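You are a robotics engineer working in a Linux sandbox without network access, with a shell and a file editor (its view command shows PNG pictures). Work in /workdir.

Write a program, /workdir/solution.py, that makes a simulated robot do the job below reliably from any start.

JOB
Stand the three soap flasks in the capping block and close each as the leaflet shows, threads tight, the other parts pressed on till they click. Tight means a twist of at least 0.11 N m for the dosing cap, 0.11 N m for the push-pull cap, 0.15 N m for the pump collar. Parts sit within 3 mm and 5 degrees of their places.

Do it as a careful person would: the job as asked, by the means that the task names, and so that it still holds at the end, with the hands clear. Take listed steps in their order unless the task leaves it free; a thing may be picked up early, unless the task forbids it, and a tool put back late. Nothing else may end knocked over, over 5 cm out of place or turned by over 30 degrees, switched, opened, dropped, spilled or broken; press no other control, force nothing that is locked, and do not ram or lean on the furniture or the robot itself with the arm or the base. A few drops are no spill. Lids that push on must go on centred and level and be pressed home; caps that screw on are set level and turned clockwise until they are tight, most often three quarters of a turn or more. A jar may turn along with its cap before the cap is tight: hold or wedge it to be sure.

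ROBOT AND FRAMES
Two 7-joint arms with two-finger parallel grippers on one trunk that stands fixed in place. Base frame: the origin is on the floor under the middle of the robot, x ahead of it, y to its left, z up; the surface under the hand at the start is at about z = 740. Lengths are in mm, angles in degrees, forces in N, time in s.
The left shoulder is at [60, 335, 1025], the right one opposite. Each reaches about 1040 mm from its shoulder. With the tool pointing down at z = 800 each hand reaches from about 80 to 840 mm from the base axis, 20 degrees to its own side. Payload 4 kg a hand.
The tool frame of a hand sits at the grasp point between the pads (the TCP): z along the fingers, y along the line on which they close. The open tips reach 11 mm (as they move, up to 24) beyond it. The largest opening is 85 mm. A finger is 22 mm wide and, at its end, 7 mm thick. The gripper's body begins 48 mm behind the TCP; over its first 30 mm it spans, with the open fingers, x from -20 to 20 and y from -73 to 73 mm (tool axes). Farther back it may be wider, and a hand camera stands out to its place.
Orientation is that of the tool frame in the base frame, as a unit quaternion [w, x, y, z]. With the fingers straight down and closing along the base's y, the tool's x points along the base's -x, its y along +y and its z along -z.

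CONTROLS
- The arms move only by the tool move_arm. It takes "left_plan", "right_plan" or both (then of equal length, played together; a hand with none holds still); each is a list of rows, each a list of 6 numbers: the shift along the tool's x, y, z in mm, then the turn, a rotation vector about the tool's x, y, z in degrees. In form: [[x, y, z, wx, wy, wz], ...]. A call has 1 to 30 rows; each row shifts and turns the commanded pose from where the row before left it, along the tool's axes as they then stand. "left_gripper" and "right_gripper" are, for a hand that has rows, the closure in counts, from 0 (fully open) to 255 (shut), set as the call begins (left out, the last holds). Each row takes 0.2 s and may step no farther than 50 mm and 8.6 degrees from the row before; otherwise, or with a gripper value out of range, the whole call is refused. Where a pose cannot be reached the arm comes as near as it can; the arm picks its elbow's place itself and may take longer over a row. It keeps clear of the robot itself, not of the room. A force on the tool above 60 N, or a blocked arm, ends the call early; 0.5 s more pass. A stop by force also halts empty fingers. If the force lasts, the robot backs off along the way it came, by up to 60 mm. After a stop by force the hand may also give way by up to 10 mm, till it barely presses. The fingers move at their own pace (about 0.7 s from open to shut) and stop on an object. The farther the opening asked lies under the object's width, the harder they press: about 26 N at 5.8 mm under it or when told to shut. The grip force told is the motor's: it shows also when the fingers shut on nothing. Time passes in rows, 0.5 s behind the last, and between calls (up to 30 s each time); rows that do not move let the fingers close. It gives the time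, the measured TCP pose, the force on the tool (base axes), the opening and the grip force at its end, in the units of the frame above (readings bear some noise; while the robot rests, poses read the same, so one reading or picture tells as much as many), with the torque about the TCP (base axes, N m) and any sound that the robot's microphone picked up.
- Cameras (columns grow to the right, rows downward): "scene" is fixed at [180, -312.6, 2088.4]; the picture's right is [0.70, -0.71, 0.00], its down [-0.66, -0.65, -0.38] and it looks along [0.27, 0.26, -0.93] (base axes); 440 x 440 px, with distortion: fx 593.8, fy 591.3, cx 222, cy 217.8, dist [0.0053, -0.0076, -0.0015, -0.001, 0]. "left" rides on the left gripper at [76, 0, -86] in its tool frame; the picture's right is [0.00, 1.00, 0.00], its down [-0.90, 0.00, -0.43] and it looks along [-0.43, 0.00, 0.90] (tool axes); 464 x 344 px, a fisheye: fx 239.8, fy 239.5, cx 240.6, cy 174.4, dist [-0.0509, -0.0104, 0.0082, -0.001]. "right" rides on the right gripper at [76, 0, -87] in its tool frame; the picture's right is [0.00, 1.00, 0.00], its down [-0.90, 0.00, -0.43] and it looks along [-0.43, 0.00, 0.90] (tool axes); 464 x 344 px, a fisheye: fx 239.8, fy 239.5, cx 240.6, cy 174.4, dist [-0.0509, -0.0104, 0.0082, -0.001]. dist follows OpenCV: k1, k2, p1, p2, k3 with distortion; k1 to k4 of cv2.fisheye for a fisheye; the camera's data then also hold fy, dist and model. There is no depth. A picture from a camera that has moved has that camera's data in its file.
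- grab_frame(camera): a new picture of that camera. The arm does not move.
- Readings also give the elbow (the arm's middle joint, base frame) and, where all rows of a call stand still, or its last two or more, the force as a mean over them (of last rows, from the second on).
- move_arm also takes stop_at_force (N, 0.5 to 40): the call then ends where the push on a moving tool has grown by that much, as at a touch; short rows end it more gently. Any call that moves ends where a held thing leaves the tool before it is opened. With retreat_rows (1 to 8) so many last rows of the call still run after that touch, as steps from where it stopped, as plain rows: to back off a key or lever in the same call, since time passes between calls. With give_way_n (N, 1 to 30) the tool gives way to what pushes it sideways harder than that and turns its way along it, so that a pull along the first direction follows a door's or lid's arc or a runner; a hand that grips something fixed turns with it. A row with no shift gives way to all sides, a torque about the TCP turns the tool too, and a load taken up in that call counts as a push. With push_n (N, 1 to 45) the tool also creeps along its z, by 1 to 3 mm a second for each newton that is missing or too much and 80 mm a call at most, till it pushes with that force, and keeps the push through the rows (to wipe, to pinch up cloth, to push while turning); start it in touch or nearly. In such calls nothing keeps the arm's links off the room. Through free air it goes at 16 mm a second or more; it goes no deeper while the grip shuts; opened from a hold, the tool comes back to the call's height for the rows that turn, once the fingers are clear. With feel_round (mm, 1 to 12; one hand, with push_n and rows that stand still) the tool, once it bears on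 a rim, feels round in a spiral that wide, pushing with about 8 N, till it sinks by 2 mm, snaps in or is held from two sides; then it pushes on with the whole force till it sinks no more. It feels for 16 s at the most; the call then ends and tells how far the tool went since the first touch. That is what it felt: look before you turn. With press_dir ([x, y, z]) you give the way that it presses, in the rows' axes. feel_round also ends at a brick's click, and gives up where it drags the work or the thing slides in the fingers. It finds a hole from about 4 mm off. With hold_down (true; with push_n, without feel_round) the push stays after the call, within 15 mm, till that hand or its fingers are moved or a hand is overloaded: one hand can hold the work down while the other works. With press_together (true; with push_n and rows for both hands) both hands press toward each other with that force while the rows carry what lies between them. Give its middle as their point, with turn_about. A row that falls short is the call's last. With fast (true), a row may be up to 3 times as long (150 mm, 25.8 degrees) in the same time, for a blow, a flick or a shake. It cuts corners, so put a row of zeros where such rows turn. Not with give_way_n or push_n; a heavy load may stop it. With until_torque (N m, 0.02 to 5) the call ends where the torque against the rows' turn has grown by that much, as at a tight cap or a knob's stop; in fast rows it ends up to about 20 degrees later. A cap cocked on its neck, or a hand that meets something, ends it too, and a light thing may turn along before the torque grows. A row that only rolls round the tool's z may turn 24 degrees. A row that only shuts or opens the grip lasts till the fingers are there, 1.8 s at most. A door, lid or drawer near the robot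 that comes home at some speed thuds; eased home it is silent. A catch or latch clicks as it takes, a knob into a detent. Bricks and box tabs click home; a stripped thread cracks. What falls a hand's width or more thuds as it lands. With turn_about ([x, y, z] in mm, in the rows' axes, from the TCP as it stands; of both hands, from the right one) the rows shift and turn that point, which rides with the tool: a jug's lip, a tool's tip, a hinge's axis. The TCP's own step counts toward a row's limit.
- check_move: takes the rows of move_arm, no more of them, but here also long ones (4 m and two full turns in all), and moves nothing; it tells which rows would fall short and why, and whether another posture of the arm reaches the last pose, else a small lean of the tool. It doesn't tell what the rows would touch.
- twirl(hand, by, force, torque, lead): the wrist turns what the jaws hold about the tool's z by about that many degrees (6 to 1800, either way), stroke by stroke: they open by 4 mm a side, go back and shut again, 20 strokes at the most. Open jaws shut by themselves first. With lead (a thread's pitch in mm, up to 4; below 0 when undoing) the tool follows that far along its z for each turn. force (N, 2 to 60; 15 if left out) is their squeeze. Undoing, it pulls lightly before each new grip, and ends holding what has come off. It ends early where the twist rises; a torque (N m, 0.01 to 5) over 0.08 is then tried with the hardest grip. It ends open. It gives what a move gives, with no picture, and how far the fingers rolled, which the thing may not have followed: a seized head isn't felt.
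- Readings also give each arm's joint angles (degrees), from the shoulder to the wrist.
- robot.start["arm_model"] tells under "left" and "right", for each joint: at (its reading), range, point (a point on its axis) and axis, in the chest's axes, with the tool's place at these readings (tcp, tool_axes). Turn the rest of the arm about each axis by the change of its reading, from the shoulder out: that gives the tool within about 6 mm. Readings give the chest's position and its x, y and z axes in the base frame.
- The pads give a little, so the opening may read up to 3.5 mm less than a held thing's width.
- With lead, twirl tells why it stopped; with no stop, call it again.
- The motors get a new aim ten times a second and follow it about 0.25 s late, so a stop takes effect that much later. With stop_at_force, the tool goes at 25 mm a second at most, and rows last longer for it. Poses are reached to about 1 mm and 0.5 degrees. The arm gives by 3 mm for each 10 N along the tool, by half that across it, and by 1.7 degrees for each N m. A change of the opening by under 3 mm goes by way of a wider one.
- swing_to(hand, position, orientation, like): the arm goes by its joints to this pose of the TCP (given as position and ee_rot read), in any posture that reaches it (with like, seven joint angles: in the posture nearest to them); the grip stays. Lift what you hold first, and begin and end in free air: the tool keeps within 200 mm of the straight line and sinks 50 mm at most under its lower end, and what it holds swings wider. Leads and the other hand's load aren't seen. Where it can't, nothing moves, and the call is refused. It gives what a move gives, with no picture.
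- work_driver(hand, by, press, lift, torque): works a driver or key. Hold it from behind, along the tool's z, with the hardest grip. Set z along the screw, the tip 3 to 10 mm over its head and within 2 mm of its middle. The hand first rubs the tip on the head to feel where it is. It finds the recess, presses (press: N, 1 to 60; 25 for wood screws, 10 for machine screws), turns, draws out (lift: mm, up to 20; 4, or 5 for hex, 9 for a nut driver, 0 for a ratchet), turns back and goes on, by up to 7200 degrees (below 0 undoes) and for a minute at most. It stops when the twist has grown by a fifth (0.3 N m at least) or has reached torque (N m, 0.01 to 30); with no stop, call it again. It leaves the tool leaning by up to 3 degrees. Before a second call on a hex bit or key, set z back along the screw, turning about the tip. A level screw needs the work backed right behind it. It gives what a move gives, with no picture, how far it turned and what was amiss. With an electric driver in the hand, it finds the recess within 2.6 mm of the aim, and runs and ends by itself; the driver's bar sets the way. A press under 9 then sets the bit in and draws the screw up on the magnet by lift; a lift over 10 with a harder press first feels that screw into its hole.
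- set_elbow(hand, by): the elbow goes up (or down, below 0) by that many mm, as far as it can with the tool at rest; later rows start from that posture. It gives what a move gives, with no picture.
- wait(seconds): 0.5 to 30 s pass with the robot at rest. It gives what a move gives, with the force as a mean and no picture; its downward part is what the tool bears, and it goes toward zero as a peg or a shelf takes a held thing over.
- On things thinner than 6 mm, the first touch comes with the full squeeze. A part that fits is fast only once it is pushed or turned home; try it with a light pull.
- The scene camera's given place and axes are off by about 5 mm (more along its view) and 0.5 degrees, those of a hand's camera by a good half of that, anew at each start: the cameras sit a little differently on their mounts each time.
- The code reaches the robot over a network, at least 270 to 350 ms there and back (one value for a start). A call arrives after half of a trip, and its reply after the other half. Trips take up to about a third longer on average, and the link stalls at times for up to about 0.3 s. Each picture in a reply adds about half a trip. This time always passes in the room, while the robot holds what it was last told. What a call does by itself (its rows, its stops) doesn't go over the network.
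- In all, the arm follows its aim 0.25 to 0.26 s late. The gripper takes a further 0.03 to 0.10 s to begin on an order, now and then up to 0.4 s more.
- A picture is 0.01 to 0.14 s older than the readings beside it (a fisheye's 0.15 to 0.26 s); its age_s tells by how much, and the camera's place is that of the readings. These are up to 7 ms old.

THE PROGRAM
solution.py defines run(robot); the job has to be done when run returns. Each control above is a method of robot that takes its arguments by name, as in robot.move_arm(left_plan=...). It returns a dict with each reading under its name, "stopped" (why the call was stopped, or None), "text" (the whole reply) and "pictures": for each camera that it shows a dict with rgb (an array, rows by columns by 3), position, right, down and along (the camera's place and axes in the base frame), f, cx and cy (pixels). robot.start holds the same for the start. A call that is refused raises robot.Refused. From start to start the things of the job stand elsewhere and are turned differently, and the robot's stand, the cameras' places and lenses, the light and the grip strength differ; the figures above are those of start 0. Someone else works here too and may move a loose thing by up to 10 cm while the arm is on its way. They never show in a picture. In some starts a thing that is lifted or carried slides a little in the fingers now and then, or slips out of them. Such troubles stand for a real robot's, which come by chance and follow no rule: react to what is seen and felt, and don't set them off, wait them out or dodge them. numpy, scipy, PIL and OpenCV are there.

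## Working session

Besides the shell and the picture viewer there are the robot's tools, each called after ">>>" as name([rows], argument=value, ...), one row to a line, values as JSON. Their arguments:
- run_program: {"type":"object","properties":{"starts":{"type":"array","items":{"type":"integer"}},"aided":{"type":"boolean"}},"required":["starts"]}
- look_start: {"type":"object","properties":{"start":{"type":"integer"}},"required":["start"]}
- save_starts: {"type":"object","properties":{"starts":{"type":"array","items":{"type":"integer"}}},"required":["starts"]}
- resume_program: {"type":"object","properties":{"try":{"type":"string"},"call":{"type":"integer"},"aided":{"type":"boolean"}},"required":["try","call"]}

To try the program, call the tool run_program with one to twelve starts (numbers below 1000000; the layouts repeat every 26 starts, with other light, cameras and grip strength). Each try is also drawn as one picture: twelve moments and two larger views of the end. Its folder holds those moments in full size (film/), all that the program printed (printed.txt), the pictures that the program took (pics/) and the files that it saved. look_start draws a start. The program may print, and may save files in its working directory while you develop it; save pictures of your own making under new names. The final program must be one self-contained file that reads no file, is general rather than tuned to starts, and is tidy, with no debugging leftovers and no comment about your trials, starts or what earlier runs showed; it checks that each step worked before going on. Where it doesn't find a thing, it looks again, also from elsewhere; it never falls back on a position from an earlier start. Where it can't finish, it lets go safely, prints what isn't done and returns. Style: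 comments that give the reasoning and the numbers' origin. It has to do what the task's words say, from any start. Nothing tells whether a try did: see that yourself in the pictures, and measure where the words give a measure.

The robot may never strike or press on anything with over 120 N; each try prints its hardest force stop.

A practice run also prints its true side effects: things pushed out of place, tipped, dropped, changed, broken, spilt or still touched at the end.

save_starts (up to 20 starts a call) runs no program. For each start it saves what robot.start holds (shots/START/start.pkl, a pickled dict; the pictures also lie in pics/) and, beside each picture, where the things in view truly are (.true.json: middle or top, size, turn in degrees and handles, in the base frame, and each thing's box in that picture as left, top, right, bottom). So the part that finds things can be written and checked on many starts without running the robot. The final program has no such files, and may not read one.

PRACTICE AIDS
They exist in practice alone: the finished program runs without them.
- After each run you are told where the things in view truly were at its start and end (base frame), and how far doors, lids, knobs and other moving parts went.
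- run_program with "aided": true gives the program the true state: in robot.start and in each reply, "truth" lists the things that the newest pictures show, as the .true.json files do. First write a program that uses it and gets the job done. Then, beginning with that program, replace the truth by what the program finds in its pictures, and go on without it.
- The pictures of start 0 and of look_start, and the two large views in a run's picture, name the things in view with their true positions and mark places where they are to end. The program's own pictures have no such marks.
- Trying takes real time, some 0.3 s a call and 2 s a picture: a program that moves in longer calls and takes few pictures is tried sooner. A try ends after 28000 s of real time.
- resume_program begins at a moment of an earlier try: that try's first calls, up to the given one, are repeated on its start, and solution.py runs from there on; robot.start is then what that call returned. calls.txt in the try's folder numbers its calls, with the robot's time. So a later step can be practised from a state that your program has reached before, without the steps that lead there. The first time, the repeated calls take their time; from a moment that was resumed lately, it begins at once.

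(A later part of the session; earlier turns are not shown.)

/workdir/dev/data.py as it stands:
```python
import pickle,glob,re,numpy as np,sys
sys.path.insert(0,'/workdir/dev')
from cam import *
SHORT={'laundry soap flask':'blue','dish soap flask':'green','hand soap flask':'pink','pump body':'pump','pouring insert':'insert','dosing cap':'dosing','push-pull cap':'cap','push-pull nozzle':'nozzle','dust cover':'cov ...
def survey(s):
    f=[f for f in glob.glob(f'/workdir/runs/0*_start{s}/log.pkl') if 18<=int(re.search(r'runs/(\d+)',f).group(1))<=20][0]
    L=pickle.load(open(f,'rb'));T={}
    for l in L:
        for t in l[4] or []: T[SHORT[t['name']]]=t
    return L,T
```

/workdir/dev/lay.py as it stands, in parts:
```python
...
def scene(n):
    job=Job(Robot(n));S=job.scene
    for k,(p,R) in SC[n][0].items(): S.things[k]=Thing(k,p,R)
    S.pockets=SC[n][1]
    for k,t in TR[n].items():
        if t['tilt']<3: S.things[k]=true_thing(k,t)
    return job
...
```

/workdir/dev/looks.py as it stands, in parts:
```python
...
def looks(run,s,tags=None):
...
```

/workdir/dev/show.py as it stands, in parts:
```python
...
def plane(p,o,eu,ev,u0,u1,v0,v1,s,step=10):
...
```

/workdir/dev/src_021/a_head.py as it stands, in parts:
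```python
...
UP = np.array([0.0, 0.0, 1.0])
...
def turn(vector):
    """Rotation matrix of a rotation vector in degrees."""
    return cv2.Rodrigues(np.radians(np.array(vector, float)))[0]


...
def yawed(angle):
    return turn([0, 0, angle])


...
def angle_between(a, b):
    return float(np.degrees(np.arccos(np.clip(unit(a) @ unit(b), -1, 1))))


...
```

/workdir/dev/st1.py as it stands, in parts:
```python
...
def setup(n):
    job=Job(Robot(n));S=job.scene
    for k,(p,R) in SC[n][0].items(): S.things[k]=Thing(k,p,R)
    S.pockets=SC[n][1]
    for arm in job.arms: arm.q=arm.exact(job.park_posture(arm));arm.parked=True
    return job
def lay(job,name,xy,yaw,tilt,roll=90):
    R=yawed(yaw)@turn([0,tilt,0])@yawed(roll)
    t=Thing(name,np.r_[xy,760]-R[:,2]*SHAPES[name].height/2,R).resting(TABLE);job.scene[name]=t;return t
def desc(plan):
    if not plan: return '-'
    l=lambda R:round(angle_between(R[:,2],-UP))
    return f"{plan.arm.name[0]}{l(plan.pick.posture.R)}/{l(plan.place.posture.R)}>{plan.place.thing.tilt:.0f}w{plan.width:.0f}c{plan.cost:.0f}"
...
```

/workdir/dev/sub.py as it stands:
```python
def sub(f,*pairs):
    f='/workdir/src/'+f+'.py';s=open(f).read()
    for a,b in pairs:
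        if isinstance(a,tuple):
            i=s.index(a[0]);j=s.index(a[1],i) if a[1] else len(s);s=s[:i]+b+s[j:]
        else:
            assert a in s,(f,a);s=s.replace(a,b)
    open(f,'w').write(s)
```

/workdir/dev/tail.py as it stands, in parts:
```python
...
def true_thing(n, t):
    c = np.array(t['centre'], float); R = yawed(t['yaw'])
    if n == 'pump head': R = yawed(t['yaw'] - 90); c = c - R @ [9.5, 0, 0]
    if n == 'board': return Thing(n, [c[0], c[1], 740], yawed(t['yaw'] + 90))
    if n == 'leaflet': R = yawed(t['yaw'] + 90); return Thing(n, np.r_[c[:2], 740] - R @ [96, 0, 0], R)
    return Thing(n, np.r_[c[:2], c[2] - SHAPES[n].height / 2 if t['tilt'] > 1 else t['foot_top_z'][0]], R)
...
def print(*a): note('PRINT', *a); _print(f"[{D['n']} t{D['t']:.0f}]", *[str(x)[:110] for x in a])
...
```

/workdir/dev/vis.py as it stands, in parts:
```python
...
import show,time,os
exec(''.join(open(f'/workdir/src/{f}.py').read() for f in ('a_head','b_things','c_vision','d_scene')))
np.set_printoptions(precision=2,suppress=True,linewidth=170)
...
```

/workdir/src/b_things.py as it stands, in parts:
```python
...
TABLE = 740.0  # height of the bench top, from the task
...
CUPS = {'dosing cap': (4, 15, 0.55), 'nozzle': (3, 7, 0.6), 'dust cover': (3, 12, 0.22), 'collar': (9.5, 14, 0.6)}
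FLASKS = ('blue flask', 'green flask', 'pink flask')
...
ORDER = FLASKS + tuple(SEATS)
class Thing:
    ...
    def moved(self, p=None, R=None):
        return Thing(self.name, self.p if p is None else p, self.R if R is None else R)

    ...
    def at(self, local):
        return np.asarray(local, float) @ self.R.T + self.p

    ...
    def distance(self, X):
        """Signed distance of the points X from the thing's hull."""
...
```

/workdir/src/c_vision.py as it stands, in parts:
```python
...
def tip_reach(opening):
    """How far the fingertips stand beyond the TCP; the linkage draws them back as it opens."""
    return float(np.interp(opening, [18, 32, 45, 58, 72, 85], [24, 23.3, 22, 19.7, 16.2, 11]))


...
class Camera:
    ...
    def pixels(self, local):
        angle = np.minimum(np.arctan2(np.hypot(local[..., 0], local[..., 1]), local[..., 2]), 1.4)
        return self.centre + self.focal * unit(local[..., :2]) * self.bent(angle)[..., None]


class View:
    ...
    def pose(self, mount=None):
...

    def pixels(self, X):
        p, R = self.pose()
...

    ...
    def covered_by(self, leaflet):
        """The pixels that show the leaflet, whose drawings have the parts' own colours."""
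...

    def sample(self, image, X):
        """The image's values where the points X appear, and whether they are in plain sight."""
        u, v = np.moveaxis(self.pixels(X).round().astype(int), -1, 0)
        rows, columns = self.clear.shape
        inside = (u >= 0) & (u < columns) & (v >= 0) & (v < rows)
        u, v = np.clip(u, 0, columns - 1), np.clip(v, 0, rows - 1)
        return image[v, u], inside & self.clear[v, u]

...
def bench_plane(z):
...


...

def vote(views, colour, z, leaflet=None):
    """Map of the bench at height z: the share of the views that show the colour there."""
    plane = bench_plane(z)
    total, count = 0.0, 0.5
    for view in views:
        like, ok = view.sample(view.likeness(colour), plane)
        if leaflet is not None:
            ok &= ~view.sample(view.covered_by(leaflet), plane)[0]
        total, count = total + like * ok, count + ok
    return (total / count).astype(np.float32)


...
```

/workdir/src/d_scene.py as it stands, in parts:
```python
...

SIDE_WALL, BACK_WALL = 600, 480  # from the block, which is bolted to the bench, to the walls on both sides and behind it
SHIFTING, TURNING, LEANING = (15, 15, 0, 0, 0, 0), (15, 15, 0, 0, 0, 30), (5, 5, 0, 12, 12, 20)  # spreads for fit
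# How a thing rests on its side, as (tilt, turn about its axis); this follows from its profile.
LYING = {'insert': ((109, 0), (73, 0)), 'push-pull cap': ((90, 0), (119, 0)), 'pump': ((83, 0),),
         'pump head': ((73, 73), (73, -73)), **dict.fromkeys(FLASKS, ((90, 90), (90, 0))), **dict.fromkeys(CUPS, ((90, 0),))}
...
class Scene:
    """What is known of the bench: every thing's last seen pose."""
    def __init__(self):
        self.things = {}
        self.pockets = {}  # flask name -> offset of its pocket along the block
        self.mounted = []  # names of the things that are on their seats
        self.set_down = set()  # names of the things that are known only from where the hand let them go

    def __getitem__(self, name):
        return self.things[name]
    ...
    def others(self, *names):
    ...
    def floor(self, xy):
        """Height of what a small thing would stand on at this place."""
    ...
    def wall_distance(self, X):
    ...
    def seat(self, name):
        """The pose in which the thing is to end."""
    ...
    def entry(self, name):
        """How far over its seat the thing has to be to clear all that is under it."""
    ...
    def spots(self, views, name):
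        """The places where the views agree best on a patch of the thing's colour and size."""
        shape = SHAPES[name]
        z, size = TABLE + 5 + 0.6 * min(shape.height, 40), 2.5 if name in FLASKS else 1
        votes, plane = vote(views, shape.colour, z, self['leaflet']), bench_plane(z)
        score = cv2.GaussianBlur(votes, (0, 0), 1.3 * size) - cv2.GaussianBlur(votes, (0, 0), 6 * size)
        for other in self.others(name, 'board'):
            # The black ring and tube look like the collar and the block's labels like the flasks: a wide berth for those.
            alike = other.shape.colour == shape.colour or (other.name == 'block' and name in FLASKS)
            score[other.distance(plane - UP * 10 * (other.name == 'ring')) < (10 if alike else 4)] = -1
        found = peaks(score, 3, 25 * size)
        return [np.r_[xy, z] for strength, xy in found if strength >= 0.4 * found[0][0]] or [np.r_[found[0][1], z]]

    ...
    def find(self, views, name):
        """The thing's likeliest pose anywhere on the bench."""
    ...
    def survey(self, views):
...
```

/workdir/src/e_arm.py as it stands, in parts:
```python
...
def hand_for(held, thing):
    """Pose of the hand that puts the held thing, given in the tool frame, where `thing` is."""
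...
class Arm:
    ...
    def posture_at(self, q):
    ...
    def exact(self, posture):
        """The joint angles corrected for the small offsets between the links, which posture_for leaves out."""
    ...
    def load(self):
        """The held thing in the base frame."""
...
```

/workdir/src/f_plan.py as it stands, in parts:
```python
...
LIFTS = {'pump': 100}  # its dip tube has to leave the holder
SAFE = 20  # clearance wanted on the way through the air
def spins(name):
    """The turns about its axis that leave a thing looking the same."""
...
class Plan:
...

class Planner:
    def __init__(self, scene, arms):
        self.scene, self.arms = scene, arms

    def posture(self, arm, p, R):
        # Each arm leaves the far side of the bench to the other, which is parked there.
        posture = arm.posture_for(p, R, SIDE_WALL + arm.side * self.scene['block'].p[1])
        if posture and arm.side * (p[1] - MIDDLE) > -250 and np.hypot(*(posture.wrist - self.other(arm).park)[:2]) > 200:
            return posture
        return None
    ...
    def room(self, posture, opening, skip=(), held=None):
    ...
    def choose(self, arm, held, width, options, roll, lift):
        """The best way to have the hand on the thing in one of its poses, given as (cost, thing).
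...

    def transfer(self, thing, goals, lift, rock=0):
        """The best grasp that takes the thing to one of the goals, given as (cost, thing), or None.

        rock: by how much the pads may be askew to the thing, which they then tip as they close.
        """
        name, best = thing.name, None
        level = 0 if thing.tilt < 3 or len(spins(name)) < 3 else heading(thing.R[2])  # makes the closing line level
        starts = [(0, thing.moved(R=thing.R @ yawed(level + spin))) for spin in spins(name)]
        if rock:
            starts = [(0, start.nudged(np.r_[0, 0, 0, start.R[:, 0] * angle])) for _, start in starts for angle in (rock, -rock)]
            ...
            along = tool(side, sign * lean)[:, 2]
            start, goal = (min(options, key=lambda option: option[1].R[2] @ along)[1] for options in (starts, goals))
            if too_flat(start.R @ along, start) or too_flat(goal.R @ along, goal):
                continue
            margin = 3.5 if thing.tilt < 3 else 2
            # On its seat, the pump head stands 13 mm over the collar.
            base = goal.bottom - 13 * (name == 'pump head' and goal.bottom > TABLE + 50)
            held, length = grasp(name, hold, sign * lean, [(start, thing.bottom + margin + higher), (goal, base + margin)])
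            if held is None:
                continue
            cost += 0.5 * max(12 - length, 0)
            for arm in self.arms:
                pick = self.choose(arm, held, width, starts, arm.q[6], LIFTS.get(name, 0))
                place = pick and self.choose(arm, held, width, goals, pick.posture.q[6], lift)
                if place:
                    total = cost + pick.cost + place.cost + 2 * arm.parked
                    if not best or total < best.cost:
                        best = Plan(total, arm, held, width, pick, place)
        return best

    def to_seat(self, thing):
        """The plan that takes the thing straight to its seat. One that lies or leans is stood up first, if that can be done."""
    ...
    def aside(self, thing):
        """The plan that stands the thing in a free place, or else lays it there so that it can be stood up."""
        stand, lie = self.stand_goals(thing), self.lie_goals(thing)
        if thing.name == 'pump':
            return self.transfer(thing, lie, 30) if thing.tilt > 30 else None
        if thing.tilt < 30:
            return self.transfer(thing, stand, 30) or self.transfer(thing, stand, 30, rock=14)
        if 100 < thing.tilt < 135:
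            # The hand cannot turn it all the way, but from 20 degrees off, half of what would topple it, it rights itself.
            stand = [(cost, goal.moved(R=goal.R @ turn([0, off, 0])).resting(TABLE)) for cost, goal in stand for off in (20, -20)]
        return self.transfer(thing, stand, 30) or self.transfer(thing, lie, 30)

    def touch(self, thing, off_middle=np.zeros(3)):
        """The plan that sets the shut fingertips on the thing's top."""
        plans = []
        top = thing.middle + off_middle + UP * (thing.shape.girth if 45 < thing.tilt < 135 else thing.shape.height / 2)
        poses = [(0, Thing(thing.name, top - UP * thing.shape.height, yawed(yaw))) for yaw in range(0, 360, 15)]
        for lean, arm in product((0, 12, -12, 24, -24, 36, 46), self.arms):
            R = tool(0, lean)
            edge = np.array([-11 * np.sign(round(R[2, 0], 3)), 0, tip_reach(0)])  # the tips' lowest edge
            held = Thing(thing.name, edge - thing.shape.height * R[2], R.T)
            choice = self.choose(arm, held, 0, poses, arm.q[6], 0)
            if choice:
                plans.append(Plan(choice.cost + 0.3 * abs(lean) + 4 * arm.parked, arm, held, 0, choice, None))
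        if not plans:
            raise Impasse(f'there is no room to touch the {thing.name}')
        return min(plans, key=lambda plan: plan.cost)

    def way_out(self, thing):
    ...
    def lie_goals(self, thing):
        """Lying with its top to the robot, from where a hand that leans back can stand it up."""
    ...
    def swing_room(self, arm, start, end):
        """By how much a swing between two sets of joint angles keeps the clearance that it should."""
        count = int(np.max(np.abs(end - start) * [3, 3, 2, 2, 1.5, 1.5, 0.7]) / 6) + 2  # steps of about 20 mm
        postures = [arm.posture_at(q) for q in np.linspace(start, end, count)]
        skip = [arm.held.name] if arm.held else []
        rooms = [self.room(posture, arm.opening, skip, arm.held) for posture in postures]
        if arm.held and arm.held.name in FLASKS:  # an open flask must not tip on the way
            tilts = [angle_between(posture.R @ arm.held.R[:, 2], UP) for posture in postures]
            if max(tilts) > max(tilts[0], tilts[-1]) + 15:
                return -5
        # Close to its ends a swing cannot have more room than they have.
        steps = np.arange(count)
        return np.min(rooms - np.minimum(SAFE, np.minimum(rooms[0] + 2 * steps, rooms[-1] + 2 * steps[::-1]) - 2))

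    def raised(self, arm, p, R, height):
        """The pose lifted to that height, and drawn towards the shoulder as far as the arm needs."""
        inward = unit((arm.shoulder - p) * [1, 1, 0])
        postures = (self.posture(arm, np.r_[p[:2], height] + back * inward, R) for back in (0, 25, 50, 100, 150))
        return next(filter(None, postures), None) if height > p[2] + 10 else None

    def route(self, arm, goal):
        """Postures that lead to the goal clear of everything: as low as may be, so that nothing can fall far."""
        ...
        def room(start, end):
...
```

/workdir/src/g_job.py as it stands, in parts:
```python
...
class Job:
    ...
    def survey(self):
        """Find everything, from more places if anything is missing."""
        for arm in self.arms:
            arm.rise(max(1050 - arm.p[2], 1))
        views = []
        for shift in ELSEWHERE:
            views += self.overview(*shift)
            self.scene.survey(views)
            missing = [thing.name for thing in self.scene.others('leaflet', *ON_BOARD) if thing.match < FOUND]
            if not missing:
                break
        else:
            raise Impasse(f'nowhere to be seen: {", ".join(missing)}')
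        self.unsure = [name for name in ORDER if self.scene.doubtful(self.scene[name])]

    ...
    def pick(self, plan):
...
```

```bash
cd /workdir; sed -n 178,188p runs/036_start4/calls.txt | cut -c1-420; cat dev/tail.py; grep -c REFUSED runs/03[3-6]*/trace.txt | grep -v ":0"
```

```text
178 575.6 s move_arm
179 577.0 s move_arm
180 578.9 s move_arm
181 589.2 s swing_to
182 593.8 s swing_to
183 597.4 s swing_to
184 599.3 s move_arm
185 605.4 s swing_to
186 607.3 s swing_to
187 611.4 s move_arm
188 615.5 s move_arm


# ======== DEV ONLY
import pickle, sys, time, traceback
np.set_printoptions(precision=1, suppress=True, linewidth=200)
LONG = {'laundry soap flask': 'blue flask', 'dish soap flask': 'green flask', 'hand soap flask': 'pink flask', 'pump body': 'pump',
        'pouring insert': 'insert', 'push-pull nozzle': 'nozzle', 'pump collar': 'collar', 'closure board': 'board', 'closure leaflet': 'leaflet'}
D = dict(looks=[], lines=[], t=0, n=0, truth={}, job=None, step='')
def note(*a): D['lines'].append(f"{D['n']} t{D['t']:.0f} " + ' '.join(str(x) for x in a))
def true_thing(n, t):
    c = np.array(t['centre'], float); R = yawed(t['yaw'])
    if n == 'pump head': R = yawed(t['yaw'] - 90); c = c - R @ [9.5, 0, 0]
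    if n == 'board': return Thing(n, [c[0], c[1], 740], yawed(t['yaw'] + 90))
    if n == 'leaflet': R = yawed(t['yaw'] + 90); return Thing(n, np.r_[c[:2], 740] - R @ [96, 0, 0], R)
    return Thing(n, np.r_[c[:2], c[2] - SHAPES[n].height / 2 if t['tilt'] > 1 else t['foot_top_z'][0]], R)
class Spy:
    def __init__(s, robot): s.r = robot; s.Refused = robot.Refused; s.start = robot.start
    def __getattr__(s, k):
        def f(**a):
            D['n'] += 1
            try: r = getattr(s.r, k)(**a)
            except s.Refused as e: note('REFUSED', k, e); raise
            if k == 'grab_frame':
                D['pic'] = r['pictures'][a['camera']]; D['seen'] = {LONG.get(t['name'], t['name']): t for t in r.get('truth') or []}; D['truth'].update(D['seen'])
                return r
            D['t'] = r['t']; h = D['h'] = D['h'] if k == 'wait' else a.get('hand') or ('left' if 'left_plan' in a else 'right')
            fr = sys._getframe(); who = []
            while fr:
                if fr.f_code.co_name not in ('f', 'call', 'follow', 'swing', 'slide') and not fr.f_code.co_name.startswith('_'): who.append(fr.f_code.co_name)
                fr = fr.f_back
            arm = D['job'].arms[h == 'right']
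            note(' .', k[:2], h[0], '<'.join(who[:2]), len(a.get(h + '_plan', [])), r[h + '_position'], 'e', np.array(r[h + '_position']) - arm.aim[0], 'F', r[h + '_contact_force'], 'Tz', r[h + '_wrist_torque'][2],
                 'w', r[h + '_gripper_width'], r[h + '_gripper_force'], r.get('heard', ''), str(r['stopped'] or '')[:110], '' if 'like' not in a or np.abs(np.array(a['like']) - r[h + '_joint angles']).max() < 10 else ('POSTURE', np.array(a['like']), r[h + '_joint angles']))
            return r
        return f
_look0 = Arm.look
def _look(arm):
    v = _look0(arm); tag = sys._getframe(1).f_code.co_name; S = D['job'].scene; pic = dict(D['pic'])
    pic['rgb'] = cv2.imencode('.png', pic['rgb'])[1]
    D['looks'].append(dict(tag=tag, step=D['step'], n=D['n'], arm=arm.name, pic=pic, p=arm.p, R=arm.R, opening=arm.opening, truth=D['seen'], mount=arm.camera.mount, cast=arm.camera.cast,
                           held=arm.held and (arm.held.name, arm.held.p, arm.held.R), scene={k: (t.p, t.R, t.match) for k, t in S.things.items()}, mounted=list(S.mounted), pockets=S.pockets))
    n = arm.held.name if arm.held else D['step']
    if n in D['seen'] and n in S.things and tag != 'overview':
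        t = D['seen'][n]; b = arm.load() if arm.held else S[n]; e = true_thing(n, t).p - b.p if t['tilt'] < 30 else np.array(t['centre']) - b.middle
        note('LOOK', tag, n, 'true-belief', e, 'tool', e @ arm.R, 'tilt', t['tilt'], 'yaw', t['yaw'], 'foot', t['foot_top_z'][0])
    return v
Arm.look = _look
def _wrap(cls, name, before=None, after=None):
    f = getattr(cls, name)
    def _g(s, *a, **k):
        if before: before(s, *a)
        r = f(s, *a, **k)
        if after: after(s, r, *a)
        return r
    setattr(cls, name, _g)
def _step(job, name): D['step'] = name; note('== MOUNT', name)
_wrap(Job, 'mount', _step)
def _plan(job, plan):
    D['step'] = plan.held.name
    note('PICK', plan.held.name, plan.arm.name, 'lean %.0f/%.0f cost %.0f open %.0f' % (angle_between(plan.pick.posture.R[:, 2], -UP), angle_between(plan.place.posture.R[:, 2], -UP), plan.cost, plan.pick.opening), 'from', plan.pick.thing.p, 'tilt %.0f' % plan.pick.thing.tilt, 'to', plan.place.thing.p, 'held', plan.held.p)
_wrap(Job, 'pick', _plan)
def _tracked(S, r, name, *a):
    t = D['seen'].get(name) if 'seen' in D else None
    note('TRACK', name, r and ('match %.2f' % r.match), (r and t and t['tilt'] < 30) and ('err', r.p - true_thing(name, t).p))
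_wrap(Scene, 'track', None, _tracked)
_wrap(Job, 'resistance', None, lambda job, r, *a: note('TORQUE %.2f' % r))
_wrap(Job, 'twist', None, lambda job, r, *a: abs(r) > 6 and note('TWIST %.0f' % r))
_print = print
def print(*a): note('PRINT', *a); _print(f"[{D['n']} t{D['t']:.0f}]", *[str(x)[:110] for x in a])
_init0 = Job.__init__
def _init(job, robot): D['job'] = job; _init0(job, robot)
Job.__init__ = _init
_run0 = run
def run(robot):
    t0 = time.process_time()
    try: _run0(Spy(robot))
    except Exception: print(traceback.format_exc()[-100:]); note(traceback.format_exc())
    finally:
        note('END cpu %.0f' % (time.process_time() - t0))
        open('trace.txt', 'w').write('\n'.join(D['lines']) + '\n'); pickle.dump(D['looks'], open('looks.pkl', 'wb'))
runs/033_start116/trace.txt:4
runs/033_start121/trace.txt:2
runs/036_start11/trace.txt:1
runs/036_start2/trace.txt:1
runs/036_start4/trace.txt:2
runs/036_start5/trace.txt:4
runs/036_start6/trace.txt:5
runs/036_start8/trace.txt:1
```

```bash
cd /workdir; grep -h -A3 REFUSED runs/033_start1{16,21}/trace.txt runs/036_start{11,2,5,6,8}/trace.txt | sed 's/  */ /g; s/, / /g' | cut -c1-130 | grep -v "^--" | head -60; cd dev; cat mock.py | head -60
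```

```text
132 t351 REFUSED swing_to it found no way there; nothing moved
133 t351 REFUSED swing_to it found no way there; nothing moved
134 t354 . sw r travel<set_on 0 [842.8 -268.2 1073.6] e [-0.4 0.9 0. ] F [-0.4 0.0 -0.5] Tz -0.01 w 35.3 34.0 
135 t357 . sw r travel<set_on 0 [754.5 -262.5 1064.4] e [-0.3 -0.4 -0.6] F [-0.9 0.0 0.1] Tz 0.0 w 35.3 34.0 
136 t363 . sw r travel<set_on 0 [499.5 -100.2 1019.9] e [-0.5 -0.2 -0.1] F [0.2 1.4 0.0] Tz -0.03 w 35.3 33.7 
137 t363 REFUSED swing_to it found no way there; nothing moved
138 t363 REFUSED swing_to it found no way there; nothing moved
139 t367 . sw r travel<set_on 0 [616.3 -161.4 1053.6] e [0.2 0.1 0.4] F [-0.4 0.1 0.6] Tz 0.02 w 35.3 33.5 
140 t370 . sw r travel<set_on 0 [655.9 -131.0 1056.4] e [ 0.3 0.3 -0. ] F [-0.7 0.9 0.2] Tz 0.01 w 35.3 33.7 
141 t377 . sw r travel<set_on 0 [630.9 107.8 1252.4] e [ 0.3 -0.3 -0.8] F [0.0 -1.5 -0.9] Tz -0.03 w 35.3 34.0 
244 t626 REFUSED swing_to it found no way there; nothing moved
245 t630 . sw r travel<close_ups 0 [534.3 -141.9 893.6] e [ 0.3 -0. 0.5] F [-0.3 -0.8 -0.3] Tz 0.04 w 84.7 0.0 
246 t633 . sw r travel<close_ups 0 [440.3 -129.2 855.5] e [-0.1 0.2 -0.4] F [0.3 0.5 0.0] Tz 0.0 w 84.7 0.1 
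247 t633 LOOK close_ups nozzle true-belief [ 0. 0. -1.2] tool [ 0.8 -0. 0.9] tilt 89 yaw -94.0 foot 736.0
395 t976 REFUSED swing_to it found no way there; nothing moved
396 t982 . sw r travel<close_ups 0 [352.2 -279.7 805.6] e [ 0.1 -0.1 -0.9] F [-0.8 0.4 -0.7] Tz -0.01 w 85.2 0.1 
397 t986 . sw r travel<close_ups 0 [481.7 -164.6 855.0] e [-0.2 0.1 -0.7] F [0.2 0.7 0.5] Tz -0.01 w 85.2 0.0 
398 t986 LOOK close_ups collar true-belief [-3.9 1.6 -0. ] tool [-1.3 3.9 1.1] tilt 0 yaw -56.0 foot 740.0
355 t996 REFUSED swing_to it found no way there; nothing moved
356 t1002 . sw l travel<set_down 0 [405.1 71.5 880.9] e [-0.3 -0.2 -0.2] F [0.4 -0.5 -1.8] Tz 0.01 w 34.0 26.6 
357 t1009 . sw l travel<set_down 0 [393.9 69.0 852.0] e [ 0.2 -0. -0.1] F [-0.1 -1.6 -1.3] Tz 0.04 w 34.0 26.6 
358 t1013 . mo l bear_down<set_down 22 [393.7 69.5 822.7] e [ 0. 0.5 12.6] F [-0.2 -0.8 0.0] Tz 0.03 w 34.0 27.0 stopped in row 18
347 t946 REFUSED swing_to it found no way there; nothing moved
348 t953 . sw r travel<set_down 0 [526.3 30.4 825.3] e [ 0. -0. 0.3] F [0.0 0.8 0.3] Tz 0.0 w 27.7 23.5 
349 t959 . sw r travel<set_down 0 [472.7 31.7 794.8] e [-0.3 -0.4 0. ] F [-0.6 0.9 -0.4] Tz 0.02 w 27.7 24.7 
350 t964 . mo r bear_down<set_down 22 [473.4 32.2 765.1] e [ 0.4 0.1 12.3] F [0.8 -0.6 -0.4] Tz -0.01 w 27.7 24.1 stopped in row 1
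344 t1016 REFUSED swing_to it found no way there; nothing moved
345 t1022 . sw l travel<close_ups 0 [375.2 195.1 806.5] e [-0. 0.5 -0.5] F [-0.1 0.2 -0.8] Tz 0.01 w 85.3 0.1 
346 t1026 . sw l travel<close_ups 0 [430.2 19.9 867.9] e [-0.2 -0.1 0.5] F [-0.3 0.4 0.8] Tz 0.02 w 85.3 0.1 
347 t1026 LOOK close_ups dust cover true-belief [0. 1. 0.2] tool [-0.1 1. -0.2] tilt 90 yaw -92.0 foot 737.0
358 t1052 REFUSED swing_to it found no way there; nothing moved
359 t1059 . sw l travel<set_down 0 [365.6 -48.7 802.2] e [ 0. -0.1 0. ] F [0.0 0.7 0.5] Tz -0.03 w 28.0 34.2 ('POSTURE' array([ 70
360 t1059 REFUSED swing_to it found no way there; nothing moved
361 t1063 . sw l travel<set_down 0 [370.2 3.4 816.2] e [-0.3 0. 0.4] F [-0.2 0.8 -0.3] Tz 0.01 w 28.0 33.9 
362 t1067 . sw l travel<set_down 0 [468.9 21.5 899.8] e [ 0.5 0.3 -0.2] F [-0.5 -0.4 0.2] Tz -0.03 w 28.0 33.8 
363 t1067 REFUSED swing_to it found no way there; nothing moved
364 t1072 . sw l travel<set_down 0 [571.6 88.1 894.5] e [0.1 0.2 0.3] F [0.7 -0.1 -0.6] Tz 0.01 w 28.0 33.9 
365 t1078 . sw l travel<set_down 0 [482.7 87.0 795.9] e [ 0.4 -0.2 -0.4] F [0.1 0.3 0.1] Tz -0.01 w 28.0 33.8 
366 t1082 . mo l bear_down<set_down 22 [483.0 86.2 765.9] e [ 0.7 -1. 11.6] F [-0.8 0.0 0.2] Tz -0.01 w 28.0 33.7 stopped in row 1
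207 t600 REFUSED swing_to it found no way there; nothing moved
208 t600 REFUSED swing_to it found no way there; nothing moved
209 t607 . sw r travel<set_down 0 [451.8 -93.8 845.0] e [-0.2 -0.5 0.4] F [-0.2 0.6 0.0] Tz -0.01 w 35.6 42.4 
210 t612 . sw r travel<set_down 0 [454.4 -92.7 864.4] e [-0.3 -0.1 -0. ] F [0.7 -0.1 -1.0] Tz -0.02 w 35.6 42.8 
211 t612 REFUSED swing_to it found no way there; nothing moved
212 t619 . sw r travel<set_down 0 [453.5 -95.0 883.6] e [0.3 0. 0.1] F [-0.4 0.1 -0.6] Tz 0.02 w 35.6 43.2 
213 t627 . sw r travel<set_down 0 [447.2 -98.6 900.2] e [0.2 0.1 0.2] F [0.1 0.2 0.6] Tz 0.03 w 35.6 43.1 
214 t627 REFUSED swing_to it found no way there; nothing moved
215 t637 . sw r travel<set_down 0 [487.2 95.7 848.0] e [-0.2 0.3 -0.4] F [0.7 -0.3 0.1] Tz 0.02 w 35.6 42.8 
216 t646 . sw r travel<set_down 0 [488.8 -103.0 899.9] e [-0.1 0.2 -0.1] F [-0.2 0.5 0.7] Tz 0.0 w 35.6 42.6 
217 t647 . sw r travel<set_down 0 [488.9 -103.7 805.0] e [-0. -0.5 0.2] F [0.3 -0.2 0.1] Tz -0.04 w 35.6 42.9 
426 t1222 REFUSED swing_to it found no way there; nothing moved
427 t1230 . sw r travel<close_ups 0 [717.6 -188.1 907.3] e [ 0.3 0.4 -0.1] F [0.0 -0.1 -0.9] Tz -0.01 w 85.1 0.0 ('POSTURE' array(
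428 t1238 . sw r travel<close_ups 0 [678.1 -102.1 940.1] e [ 0. -0.3 0.1] F [-0.2 0.6 -0.4] Tz -0.04 w 85.1 0.1 
429 t1242 . sw r travel<close_ups 0 [713.5 -92.6 862.5] e [ 0.1 0.3 -0.4] F [-0.3 -0.2 -0.1] Tz 0.03 w 85.1 0.1 
344 t904 REFUSED swing_to it found no way there; nothing moved
345 t908 . sw l travel<set_down 0 [372.5 29.3 821.0] e [-0.2 0.3 -0.1] F [-0.7 0.0 -0.2] Tz 0.04 w 16.3 39.8 
346 t912 . sw l travel<set_down 0 [467.0 -31.2 900.2] e [0.4 0. 0.2] F [-0.2 -0.2 -0.5] Tz -0.02 w 16.3 40.1 
347 t914 . sw l travel<set_down 0 [466.8 -30.9 796.6] e [ 0.2 0.3 -0. ] F [0.0 -0.4 0.0] Tz 0.04 w 16.3 39.5 
"kinematic mock: runs the job on the fitted scenes, no pictures"
import os;os.environ['OMP_NUM_THREADS']=os.environ['OPENBLAS_NUM_THREADS']='1'
import sys,glob,pickle,time
exec(''.join(open(f).read() for f in sorted(glob.glob('/workdir/src/?_*.py'))))
sys.path.insert(0,'/workdir/dev')
import data
np.set_printoptions(precision=1,suppress=True,linewidth=170)
NAME={'blue':'blue flask','green':'green flask','pink':'pink flask','pump':'pump','insert':'insert','dosing':'dosing cap','cap':'push-pull cap','nozzle':'nozzle','cover':'dust cover','collar':'collar','head':'pump head','board':'board','leaflet':'leaflet'}
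SC=pickle.load(open('/workdir/dev/scenes.pkl','rb'))
if not os.path.exists('/workdir/dev/truth.pkl'): pickle.dump({s:{NAME[k]:t for k,t in data.survey(s)[1].items()} for s in range(26)},open('/workdir/dev/truth.pkl','wb'))
TR=pickle.load(open('/workdir/dev/truth.pkl','rb'))
def true_thing(n,t):
    c=np.array(t['centre'],float);R=yawed(t['yaw'])
    if n=='pump head': R=yawed(t['yaw']-90); c=c-R@[9.5,0,0]
    if n=='board': return Thing(n,[c[0],c[1],740],yawed(t['yaw']+90))
    if n=='leaflet': R=yawed(t['yaw']+90); return Thing(n,np.r_[c[:2],740]-R@[96,0,0],R)
    return Thing(n,np.r_[c[:2],t['foot_top_z'][0]],R)
class Robot:
    class Refused(Exception): pass
    def __init__(s,n): s.start=pickle.load(open(f'/workdir/shots/{n}/start.pkl','rb'))
def mock(n,flip=False):
    job=Job(Robot(n));S=job.scene;out=[];st={'t':0,'min':99}
    def fill(views):
        for k,(p,R) in SC[n][0].items(): S.things[k]=Thing(k,p,R)
        S.pockets=SC[n][1]
        for k,t in TR[n].items():
            if t['tilt']<3: S.things[k]=true_thing(k,t)
            elif t['tilt']<30: S.things[k]=Thing(k,np.array(t['centre'])-UP*SHAPES[k].height/2).nudged(np.r_[0,0,0,t['tilt'],0,0])
            elif flip and k in CUPS and t['tilt']>60: S.things[k]=S[k].nudged(np.r_[0,0,0,0,0,180.])
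        for t in S.things.values():
            t.match=1.
            if t.tilt<1 and t.name in PARTS and t.name!='pump head': t.R=S['block'].R
    fill(0);S.survey=fill;S.track=lambda name,views:S[name];S.refine=lambda *a:out.append('ex:'+a[0][:4]);S.vanished=lambda v:[];S.aimed=lambda v,t:t
    for arm in job.arms:
        def swing(po,halvings=2,arm=arm):
            q=arm.exact(po);r=job.planner.swing_room(arm,arm.q,q);st['t']+=1.2+np.abs(q-arm.q).max()/18
            if r<-3: out.append(f'[tight {arm.name[0]} {r:.0f} t{st["t"]:.0f}]')
            arm.q,arm.p,arm.R,arm.aim,arm.parked,arm.stopped=q,po.p,po.R,(po.p,po.R),False,None
        def follow(poses,arm=arm,**o):
            st['t']+=1+.2*len(poses);arm.aim=arm.p,arm.R=poses[-1];arm.parked=False;arm.stopped=None
            if 'stop_at_force' in o and arm.held and arm.held.name in PRESSED: arm.aim=arm.p,arm.R=arm.p+UP*16,arm.R
            elif 'stop_at_force' in o and arm.held: arm.aim=arm.p,arm.R=arm.p+UP*8,arm.R
            po=arm.posture_for(arm.p,arm.R,900)
            if po is None: out.append(f'[noik {arm.name[0]} {arm.p}]')
            else: arm.q=arm.exact(po)
            arm.clicked=True
            if 'until_torque' in o:
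                st['turn']=st.get('turn',0)+8*len(poses)
                if st['turn']>540: st['turn']=0;arm.stopped='x'
            arm.torque=np.array([0,0,.5])
            return 'stop_at_force' in o and arm.opening==0
        def so(w,arm=arm): st['t']+=1.3;arm.opening=w
        arm.swing,arm.follow,arm.set_opening,arm.look=swing,follow,so,lambda:None
    def grip(arm,held,width): arm.held=held;arm.opening=width
    job.grip=grip;globals()['balance']=lambda *a:0
    pk=job.pick
    def pick(plan):
        l=lambda R:round(angle_between(R[:,2],-UP))
        out.append(f"{plan.held.name.split()[0][:4]}{'-'+plan.held.name[-3:] if plan.held.name=='pump head' else ''}:{plan.arm.name[0].upper()}{l(plan.pick.posture.R)}/{l(plan.place.posture.R)}"+(f'c{plan.cost:.0f}' if plan.cost>22 else '')+('' if plan.place.thing.p[2]>745 and plan.place.thing.tilt<3 else '*'));return pk(plan)
    job.pick=pick;job.search=lambda :(_ for _ in ()).throw(KeyError('stop'));dr=job.drag;job.drag=lambda n:(out.append('DRAG'),dr(n));globals()['print']=lambda *a:out.append('<'+str(a[0])[:70]+'>')
```

```bash
cd /workdir/dev; cat > t9.py <<'E'
from st1 import *
L=pickle.load(open('/workdir/runs/036_start4/looks.pkl','rb'))
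l=[l for l in L if l['n']==176][0];l0=[l for l in L if l['n']==173][0]
job=setup(4);S=job.scene;P=job.planner;arm=job.arms[0]
for k,(p,R,m) in l['scene'].items(): S.things[k]=Thing(k,p,R)
S.mounted=l['mounted'];S.pockets=l['pockets']
arm.q=arm.exact(P.posture(arm,l0['p'],l0['R']));arm.parked=False
plan=P.to_seat(S['green flask']);print(desc(plan),plan.pick.posture.q,plan.place.posture.q)
arm.held=plan.held;arm.opening=34
arm.p,arm.R=np.array([626.5,403.3,908.6]),l['R'];arm.q=arm.exact(P.posture(arm,arm.p,arm.R))
p,R=hand_for(arm.held,plan.place.thing);goal=P.posture(arm,p+UP*(S.entry('green flask')+30),R)
print(arm.q,goal.q,goal.p,S['blue flask'].p)
r=P.route(arm,goal);print([(v.p,v.q) for v in r])
for q in np.linspace(arm.q,arm.exact(goal),17):
    po=arm.posture_at(q);print(po.p,po.p+po.R@arm.held.p,round(P.room(po,34,['green flask'],arm.held),1))
E
python t9.py
```

```text
l24/24>0w34c13 [  9.8  39.7  15.5 102.8   8.9  18.2 -40.5] [ 20.6  64.8  11.   42.4 -35.4  69.7  85.4]
[ 11.4  31.2  18.1  98.1   4.9  31.3 145.5] [ 20.3  62.   11.1  37.8 -34.   76.2  81.6] [709.9   3.  889.1] [710.7  83.6 748. ]
[(array([ 626.5,  403.3, 1020. ]), array([ 13.6,  24.4,  21.1,  86.8,   3.5,  49.3, 149.1])), (array([ 687.5,   14.2, 1020. ]), array([ 19.4,  54.9,  11.3,  28.9, -32.5,  90.6,  74.8])), (array([709.9,   3. , 889.1]), array([ 20.3,  62. ,  11.1,  37.8, -34. ,  76.2,  81.6]))]
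[626.5 403.3 908.6] [676.1 435.8 850.3] 121.1
[641.  386.4 906.2] [688.5 419.4 846.4] 138.7
[654.7 367.7 903.6] [699.9 400.8 842.1] 158.4
[667.4 347.3 900.8] [710.2 380.1 837.5] 180.0
[679.1 325.4 897.9] [719.5 357.4 832.6] 172.7
[689.7 302.2 895. ] [727.5 332.9 827.6] 150.4
[699.1 277.6 892.3] [734.2 306.7 822.7] 130.3
[707.2 252.  889.7] [739.5 279.  818. ] 117.0
[713.9 225.4 887.5] [743.2 250.  813.6] 84.1
[719.2 198.1 885.6] [745.4 219.9 809.8] 58.6
[722.8 170.2 884.3] [745.8 188.9 806.6] 33.3
[724.9 141.9 883.4] [744.5 157.2 804.1] 6.6
[725.3 113.5 883.2] [741.3 125.3 802.4] -15.0
[724.   85.2 883.6] [736.3  93.2 801.8] -15.4
[721.   57.1 884.7] [729.3  61.4 802.1] -16.7
[716.3  29.7 886.6] [720.5  30.  803.5] 1.2
[709.9   3.  889.1] [709.8  -0.4 806. ] 18.0
```

```bash
cd /workdir/dev; cat > e.py <<'E'
from sub import sub
sub('f_plan',(("""        if arm.held and arm.held.name in FLASKS:  # an open flask must not tip on the way
""","""    def raised("""),"""        # Close to its ends a swing cannot have more room than they have.
        steps = np.arange(count)
        spare = np.min(rooms - np.minimum(SAFE, np.minimum(rooms[0] + 2 * steps, rooms[-1] + 2 * steps[::-1]) - 2))
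        if arm.held and arm.held.name in FLASKS:  # an open flask should not tip on the way, which counts as 5 mm missing
            tilts = [angle_between(posture.R @ arm.held.R[:, 2], UP) for posture in postures]
            if max(tilts) > max(tilts[0], tilts[-1]) + 15:
                return min(spare, 0) - 5
        return spare

"""),
("""            cost += 0.5 * max(12 - length, 0)
            for arm in self.arms:
                pick = self.choose(arm, held, width, starts, arm.q[6], LIFTS.get(name, 0))
                place = pick and self.choose(arm, held, width, goals, pick.posture.q[6], lift)
                if place:
                    total = cost + pick.cost + place.cost + 2 * arm.parked
                    if not best or total < best.cost:
                        best = Plan(total, arm, held, width, pick, place)
        return best
""","""            best = cheapest([best, self.carry(cost + 0.5 * max(12 - length, 0), held, width, starts, goals, lift)])
        return best

    def by_its_ends(self, cup, goals):
        \"\"\"The plan that takes a lying cup between its ends, for when its sides are hard to get at, or None.\"\"\"
        starts, goals = ([(cost, pose.moved(R=pose.R @ yawed(spin))) for cost, pose in poses for spin in spins(cup.name)]
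                         for poses in ([(0, cup)], goals))
        # The fingertips end 9 mm over the floor, so that the hand can lean by 40 degrees.
        length, depth = cup.shape.height, cup.shape.girth - 9
        grasps = [Thing(cup.name, [0, end * length / 2, tip_reach(length) - depth], turn([90 * end, 0, 0])) for end in (1, -1)]
        return cheapest(self.carry(8, held, length, starts, goals, 30) for held in grasps)
"""),
("""    def transfer(self, thing, goals, lift, rock=0):
""","""    def carry(self, cost, held, width, starts, goals, lift):
        \"\"\"The best plan that takes the thing from one of the starts to one of the goals in this grasp, or None.\"\"\"
        plans = []
        for arm in self.arms:
            pick = self.choose(arm, held, width, starts, arm.q[6], LIFTS.get(held.name, 0))
            place = pick and self.choose(arm, held, width, goals, pick.posture.q[6], lift)
            plans.append(place and Plan(cost + pick.cost + place.cost + 2 * arm.parked, arm, held, width, pick, place))
        return cheapest(plans)

    def transfer(self, thing, goals, lift, rock=0):
"""),
("""class Planner:
""","""def cheapest(plans):
    return min(filter(None, plans), key=lambda plan: plan.cost, default=None)


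class Planner:
"""),
("""        return min(plans, key=lambda plan: plan.cost)
""","""        return cheapest(plans)
"""),
("""        return self.transfer(thing, stand, 30) or self.transfer(thing, lie, 30)
""","""        level = abs(thing.tilt - 90) < 5 and thing.name in (*CUPS, 'push-pull cap')
        return self.transfer(thing, stand, 30) or cheapest([self.transfer(thing, lie, 30), level and self.by_its_ends(thing, lie)])
"""),
("""            if held is None:
                continue
            best = cheapest([best, self.carry(cost + 0.5 * max(12 - length, 0), held, width, starts, goals, lift)])
""","""            if held:
                best = cheapest([best, self.carry(cost + 0.5 * max(12 - length, 0), held, width, starts, goals, lift)])
"""))
sub('d_scene',("""SIDE_WALL, BACK_WALL = 600, 480  # from the block, which is bolted to the bench, to the walls on both sides and behind it
""","""# From the block, which is bolted to the bench, to the walls on both sides and behind it and to the bench's front edge.
SIDE_WALL, BACK_WALL, FRONT_EDGE = 600, 480, 390
"""),
("""where the hand let them go
""","""where the hand let them go
        self.ruled_out = []  # lost things, posed where a close look did not show them
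"""),
("""        for other in self.others(name, 'board'):
            # The black ring""","""        # The walls, and the floor beyond the bench, may have any colour.
        score[(self.wall_distance(plane) < 6) | (plane[..., 0] < self['block'].p[0] - FRONT_EDGE + 30)] = -1
        for other in self.others(name, 'board') + self.ruled_out:
            # The black ring"""))
sub('g_job',("""            if not missing:
                return
        raise Impasse""","""            if not missing:
                self.scene.ruled_out.clear()
                return
            self.scene.ruled_out += [self.scene[name] for name in missing]
        raise Impasse"""))
E
python e.py; cat > t9.py <<'E'
from looks import *
L=[l for l in looks('036',12,['overview']) if 68<l['n']<93]
views=[l['view'] for l in L];S=L[-1]['S'];name='pump head'
del S.things[name]
print(S.spots(views,name));t=S.find(views,name);print(t.middle,t.match,t.tilt)
E
python t9.py; cat > st3.py <<'E'
"random lying parts, a share of them rolled against something: is there a plan?"
from st1 import *
rng=np.random.default_rng(int(sys.argv[1]));N=int(sys.argv[2]);res=[]
names=sys.argv[3:] or ['dosing cap','push-pull cap','nozzle','dust cover','collar']
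for i in range(N):
    n=rng.integers(26);job=setup(n);S=job.scene;P=job.planner;name=names[i%len(names)]
    for k in ORDER[:ORDER.index(name)]: S[k]=S.seat(k);S.mounted.append(k)
    b=S['block'].p
    def clear(t):
        X=t.at(t.shape.points);return min([o.distance(X).min() for o in S.others(name)]+[S.wall_distance(X).min()])
    while True:
        xy=b[:2]+rng.normal(size=2)*[130,170];yaw=rng.uniform(0,360);tilt,roll=LYING[name][rng.integers(len(LYING[name]))]
        t=lay(job,name,xy,yaw,tilt,roll)
        if clear(t)>0 and xy[0]>b[0]-350 and S.floor(t.middle)==TABLE: break
    rolled=False
    if rng.random()<.6:
        d=yawed(yaw)[:,1]*2
        for k in range(50):
            u=t.moved(t.p+d)
            if clear(u)<0: rolled=True;break
            t=u
        S[name]=t
    t0=time.time();plan=P.to_seat(t) or P.aside(t)
    end=plan and abs(plan.held.R[1,2])>.9
    near=min(S.others(name),key=lambda o:o.distance(t.at(t.shape.points)).min())
    old=P.transfer(t,P.lie_goals(t),30) if end else plan
    print(n,name,(t.middle-b)[:2].round(),round(t.tilt),round(yaw),near.name,round(clear(t)),desc(plan),'END, was '+desc(old) if end else '','%.0fs'%(time.time()-t0),flush=True)
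E
(timeout 550 python st3.py 1 60 > /tmp/a1.txt &  timeout 550 python st3.py 2 60 > /tmp/a2.txt; wait); cat /tmp/a[12].txt | wc -l; cat /tmp/a[12].txt | grep -E "END| - "
```

```text
[array([ 872. , -544. ,  759.4]), array([ 816. , -224. ,  759.4]), array([592. , 112. , 759.4])]
[ 859.97 -520.49  752.  ] 0.26536843180656433 0.00011459665254114654
120
13 push-pull cap [  53. -100.] 119 147 block 0 -  1s
20 dosing cap [-60.   6.] 90 302 block 1 -  3s
9 nozzle [ 114. -182.] 90 310 board 4 -  0s
18 dosing cap [98. 43.] 90 242 block 37 -  2s
14 nozzle [-45.  48.] 90 273 block 0 r45/0>90w18c27 END, was - 5s
23 collar [166. -60.] 90 277 leaflet 1 -  0s
13 dust cover [170. -98.] 90 269 leaflet 1 -  1s
20 push-pull cap [  71. -181.] 90 310 board 2 r0/45>90w36c26 END, was r15/0>90w30c26 3s
2 nozzle [  46. -114.] 90 90 block 1 -  2s
15 dust cover [ 342. -150.] 90 279 leaflet 10 -  0s
3 collar [ -31. -145.] 90 22 block 0 -  1s
2 nozzle [133. -31.] 90 222 leaflet 1 -  1s
20 collar [57. 34.] 90 24 block 5 -  2s
9 collar [56.  4.] 90 71 block 1 -  3s
7 dust cover [146.  92.] 90 300 leaflet 1 -  1s
2 collar [-54.  47.] 90 239 block 0 -  4s
2 dosing cap [100. -19.] 90 103 leaflet 25 -  1s
17 nozzle [ 59. -17.] 90 348 pump head 6 -  1s
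2 dosing cap [ 63. -11.] 90 146 block 1 -  3s
21 dust cover [162.  41.] 90 351 leaflet 0 -  0s
1 dosing cap [ 140. -104.] 90 285 leaflet 0 -  1s
16 nozzle [ 49. -47.] 90 38 block 1 -  1s
5 dust cover [  27. -148.] 90 74 block 1 -  1s
10 collar [  45. -150.] 90 178 block 7 r15/0>90w18c15 END, was - 4s
5 dosing cap [ 117. -135.] 90 347 leaflet 0 -  1s
6 nozzle [  36. -167.] 90 215 board 4 -  1s
25 dosing cap [63. 18.] 90 57 block 1 -  1s
16 push-pull cap [109. -26.] 90 264 leaflet 0 -  1s
8 dosing cap [ 64. -80.] 90 39 block 1 -  1s
20 dosing cap [-60. -16.] 90 244 block 1 -  3s
7 nozzle [ 160. -192.] 90 315 leaflet 1 r45/0>90w18c32 END, was - 1s
10 collar [143. 265.] 90 248 leaflet 0 -  1s
```

```bash
cd /workdir/dev; cat > e.py <<'E'
from sub import sub
sub('c_vision',("""    def sample(self, image, X):
""","""    def taken_by(self, things):
        \"\"\"The pixels that show one of these things.\"\"\"
        mask = np.zeros(self.rgb.shape[:2], np.uint8)
        for piece in (thing.at(piece) for thing in things for piece in thing.shape.pieces):
            cv2.fillConvexPoly(mask, cv2.convexHull(self.pixels(piece).round().astype(np.int32)), 1)
        return cv2.dilate(mask, np.ones((3, 3))) > 0

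    def sample(self, image, X):
"""),
("""def vote(views, colour, z, leaflet=None):
    \"\"\"Map of the bench at height z: the share of the views that show the colour there.\"\"\"
""","""def vote(views, colour, z, leaflet=None, screens=()):
    \"\"\"Map of the bench at height z: the share of the views that show the colour there, where nothing hides it.\"\"\"
"""),
("""view.sample(view.covered_by(leaflet), plane)[0]""","""view.sample(view.covered_by(leaflet) | view.taken_by(screens), plane)[0]"""))
sub('d_scene',("""        votes, plane = vote(views, shape.colour, z, self['leaflet']), bench_plane(z)
""","""        tall = [other for other in self.others(name) if other.name in (*FLASKS, 'pump') and other.match >= 0]
        votes, plane = vote(views, shape.colour, z, self['leaflet'], tall), bench_plane(z)
""".replace(" and other.match >= 0","")),
("self.wall_distance(plane) < 6","self.wall_distance(plane) < 12"))
E
python e.py; python t9.py; ls ev*.py; cat ev8.py | head -40
```

```text
[array([592. , 112. , 759.4]), array([496. , 124. , 759.4]), array([ 816. , -224. ,  759.4])]
[501.05 123.17 750.49] 0.32617709040641785 73.00000000003503
ev1.py
ev2.py
ev3.py
ev4.py
ev5.py
ev6.py
ev7.py
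ev8.py
ev9.py
"signed errors, tool frame, of belief and of the single-view track at sight"
from looks import *
from multiprocessing import Pool
def one(a):
    run,s=a;out=[]
    for l in looks(run,s,['sight']):
        name=l['step'];t=l['truth'].get(name);S=l['S'];v=l['view']
        if not t or t['tilt']>2: continue
        was=S[name];tr=true_thing(name,t)
        if np.linalg.norm((was.p-tr.p)[:2])>5: continue
        x=unit(l['R'][:,0]*[1,1,0]);y=l['R'][:,1]
        row=[(was.p-tr.p)@x,(was.p-tr.p)@y]
        variants=[None]+([20,26] if name=='dust cover' else [])
        for low in variants:
            up=was.shape.upper
            if low: was.shape.upper=[rings((low,13.4),(27,13.4),(29,12))]
            now=fit(S.aimed([v],was),[v],TURNING if name=='pump head' else SHIFTING,S.screens(was),(3,1.5,0));was.shape.upper=up
            row+= [(now.p-tr.p)@x,(now.p-tr.p)@y]
        out.append((name,run,s,l['n'],np.degrees(np.arccos(-unit(was.middle-v.given_p)[2])),*row))
    return out
if __name__=='__main__':
    jobs=[(r,s) for r in sys.argv[1:] for s in starts(r)]
    R=sum(Pool(2).map(one,jobs),[])
    for name in ORDER:
        A=np.array([r[5:] for r in R if r[0]==name])
        if len(A): print(name[:8].ljust(8),len(A),*['| x %.1f±%.1f y %.1f±%.1f'%(A[:,i].mean(),A[:,i].std(),A[:,i+1].mean(),A[:,i+1].std()) for i in range(0,A.shape[1],2)],'corr %.1f'%np.corrcoef(A[:,0],A[:,2])[0,1])
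    for r in R:
        if r[0]=='dust cover': print(r[1:4],np.array(r[4:]).round(1)[[0,1,3,5,7]])
```

```bash
cd /workdir/dev; ls ../runs | sed 's/_start.*//' | uniq -c | tail -14 | tr '\n' ' '; cat > ev10.py <<'E'
"survey regression on logged overviews"
from looks import *
from multiprocessing import Pool
def one(a):
    run,s=a;L=list(looks(run,s,['overview']))[:8];T={}
    for l in L: T.update(l['truth'])
    views=[l['view'] for l in L]
    for v in views: v.camera.mount=np.zeros(6)
    S=Scene();t0=time.time();S.survey(views);out=[];worst=0;low=1
    for n in ORDER:
        if n not in T: out.append(n+'?');continue
        t=T[n];e=np.linalg.norm((true_thing(n,t).p-S[n].p)[:2] if t['tilt']<3 else (np.array(t['centre'])-S[n].middle)[:2])
        if e>2 or abs(S[n].tilt-t['tilt'])>5 or S[n].match<.35: out.append(f"{n} e{e:.1f} m{S[n].match:.2f} t{S[n].tilt:.0f}/{t['tilt']}")
        else: worst=max(worst,e)
    return f"{run}/{s} worst {worst:.1f} {time.time()-t0:.0f}s "+'; '.join(out)
if __name__=='__main__':
    for r in Pool(2).imap(one,[(r,s) for r in sys.argv[1:] for s in starts(r)]): print(r,flush=True)
E
timeout 570 python ev10.py 033 027 028 029 030 031
```

```text
      4 023       2 024       6 025       6 026      12 027       5 028       4 029       5 030      12 031       4 032      12 033       4 034       1 035      12 036 033/116 worst 2.0 62s dust cover e2.1 m0.65 t0/0
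033/117 worst 2.0 47s green flask e2.1 m0.63 t0/0; pink flask e2.1 m0.58 t0/0; dust cover e2.3 m0.60 t0/0; collar e2.9 m0.56 t0/0
033/118 worst 1.7 53s push-pull cap e4.2 m0.78 t0/14
033/119 worst 1.9 52s collar e3.4 m0.64 t0/0
033/120 worst 1.2 50s nozzle e2.1 m0.83 t0/0; dust cover e1.9 m0.84 t180/0
033/121 worst 1.8 50s collar e2.5 m0.69 t0/22
033/122 worst 1.3 45s collar e4.7 m0.57 t0/0
033/123 worst 0.9 46s dust cover e1.1 m0.81 t180/0
033/124 worst 1.7 49s 
033/125 worst 1.9 45s pump e2.0 m1.00 t0/0; collar e3.4 m0.62 t0/0
033/126 worst 1.6 53s collar e5.2 m0.41 t0/0
033/127 worst 1.0 51s collar e2.7 m0.63 t0/0
027/1 worst 1.5 58s 
027/3 worst 1.7 58s 
027/4 worst 1.7 60s 
027/7 worst 1.5 56s dust cover e0.7 m0.73 t180/0; collar e2.4 m0.82 t0/0
027/8 worst 1.9 55s 
027/10 worst 2.0 63s green flask e2.3 m0.72 t0/0; collar e2.1 m0.85 t0/0; pump head e2.2 m0.94 t0/0
027/13 worst 1.3 48s green flask e2.3 m0.64 t0/0; nozzle e9.7 m0.74 t90/0; collar e3.4 m0.53 t0/0
027/14 worst 1.8 61s push-pull cap e4.0 m0.79 t0/14
```

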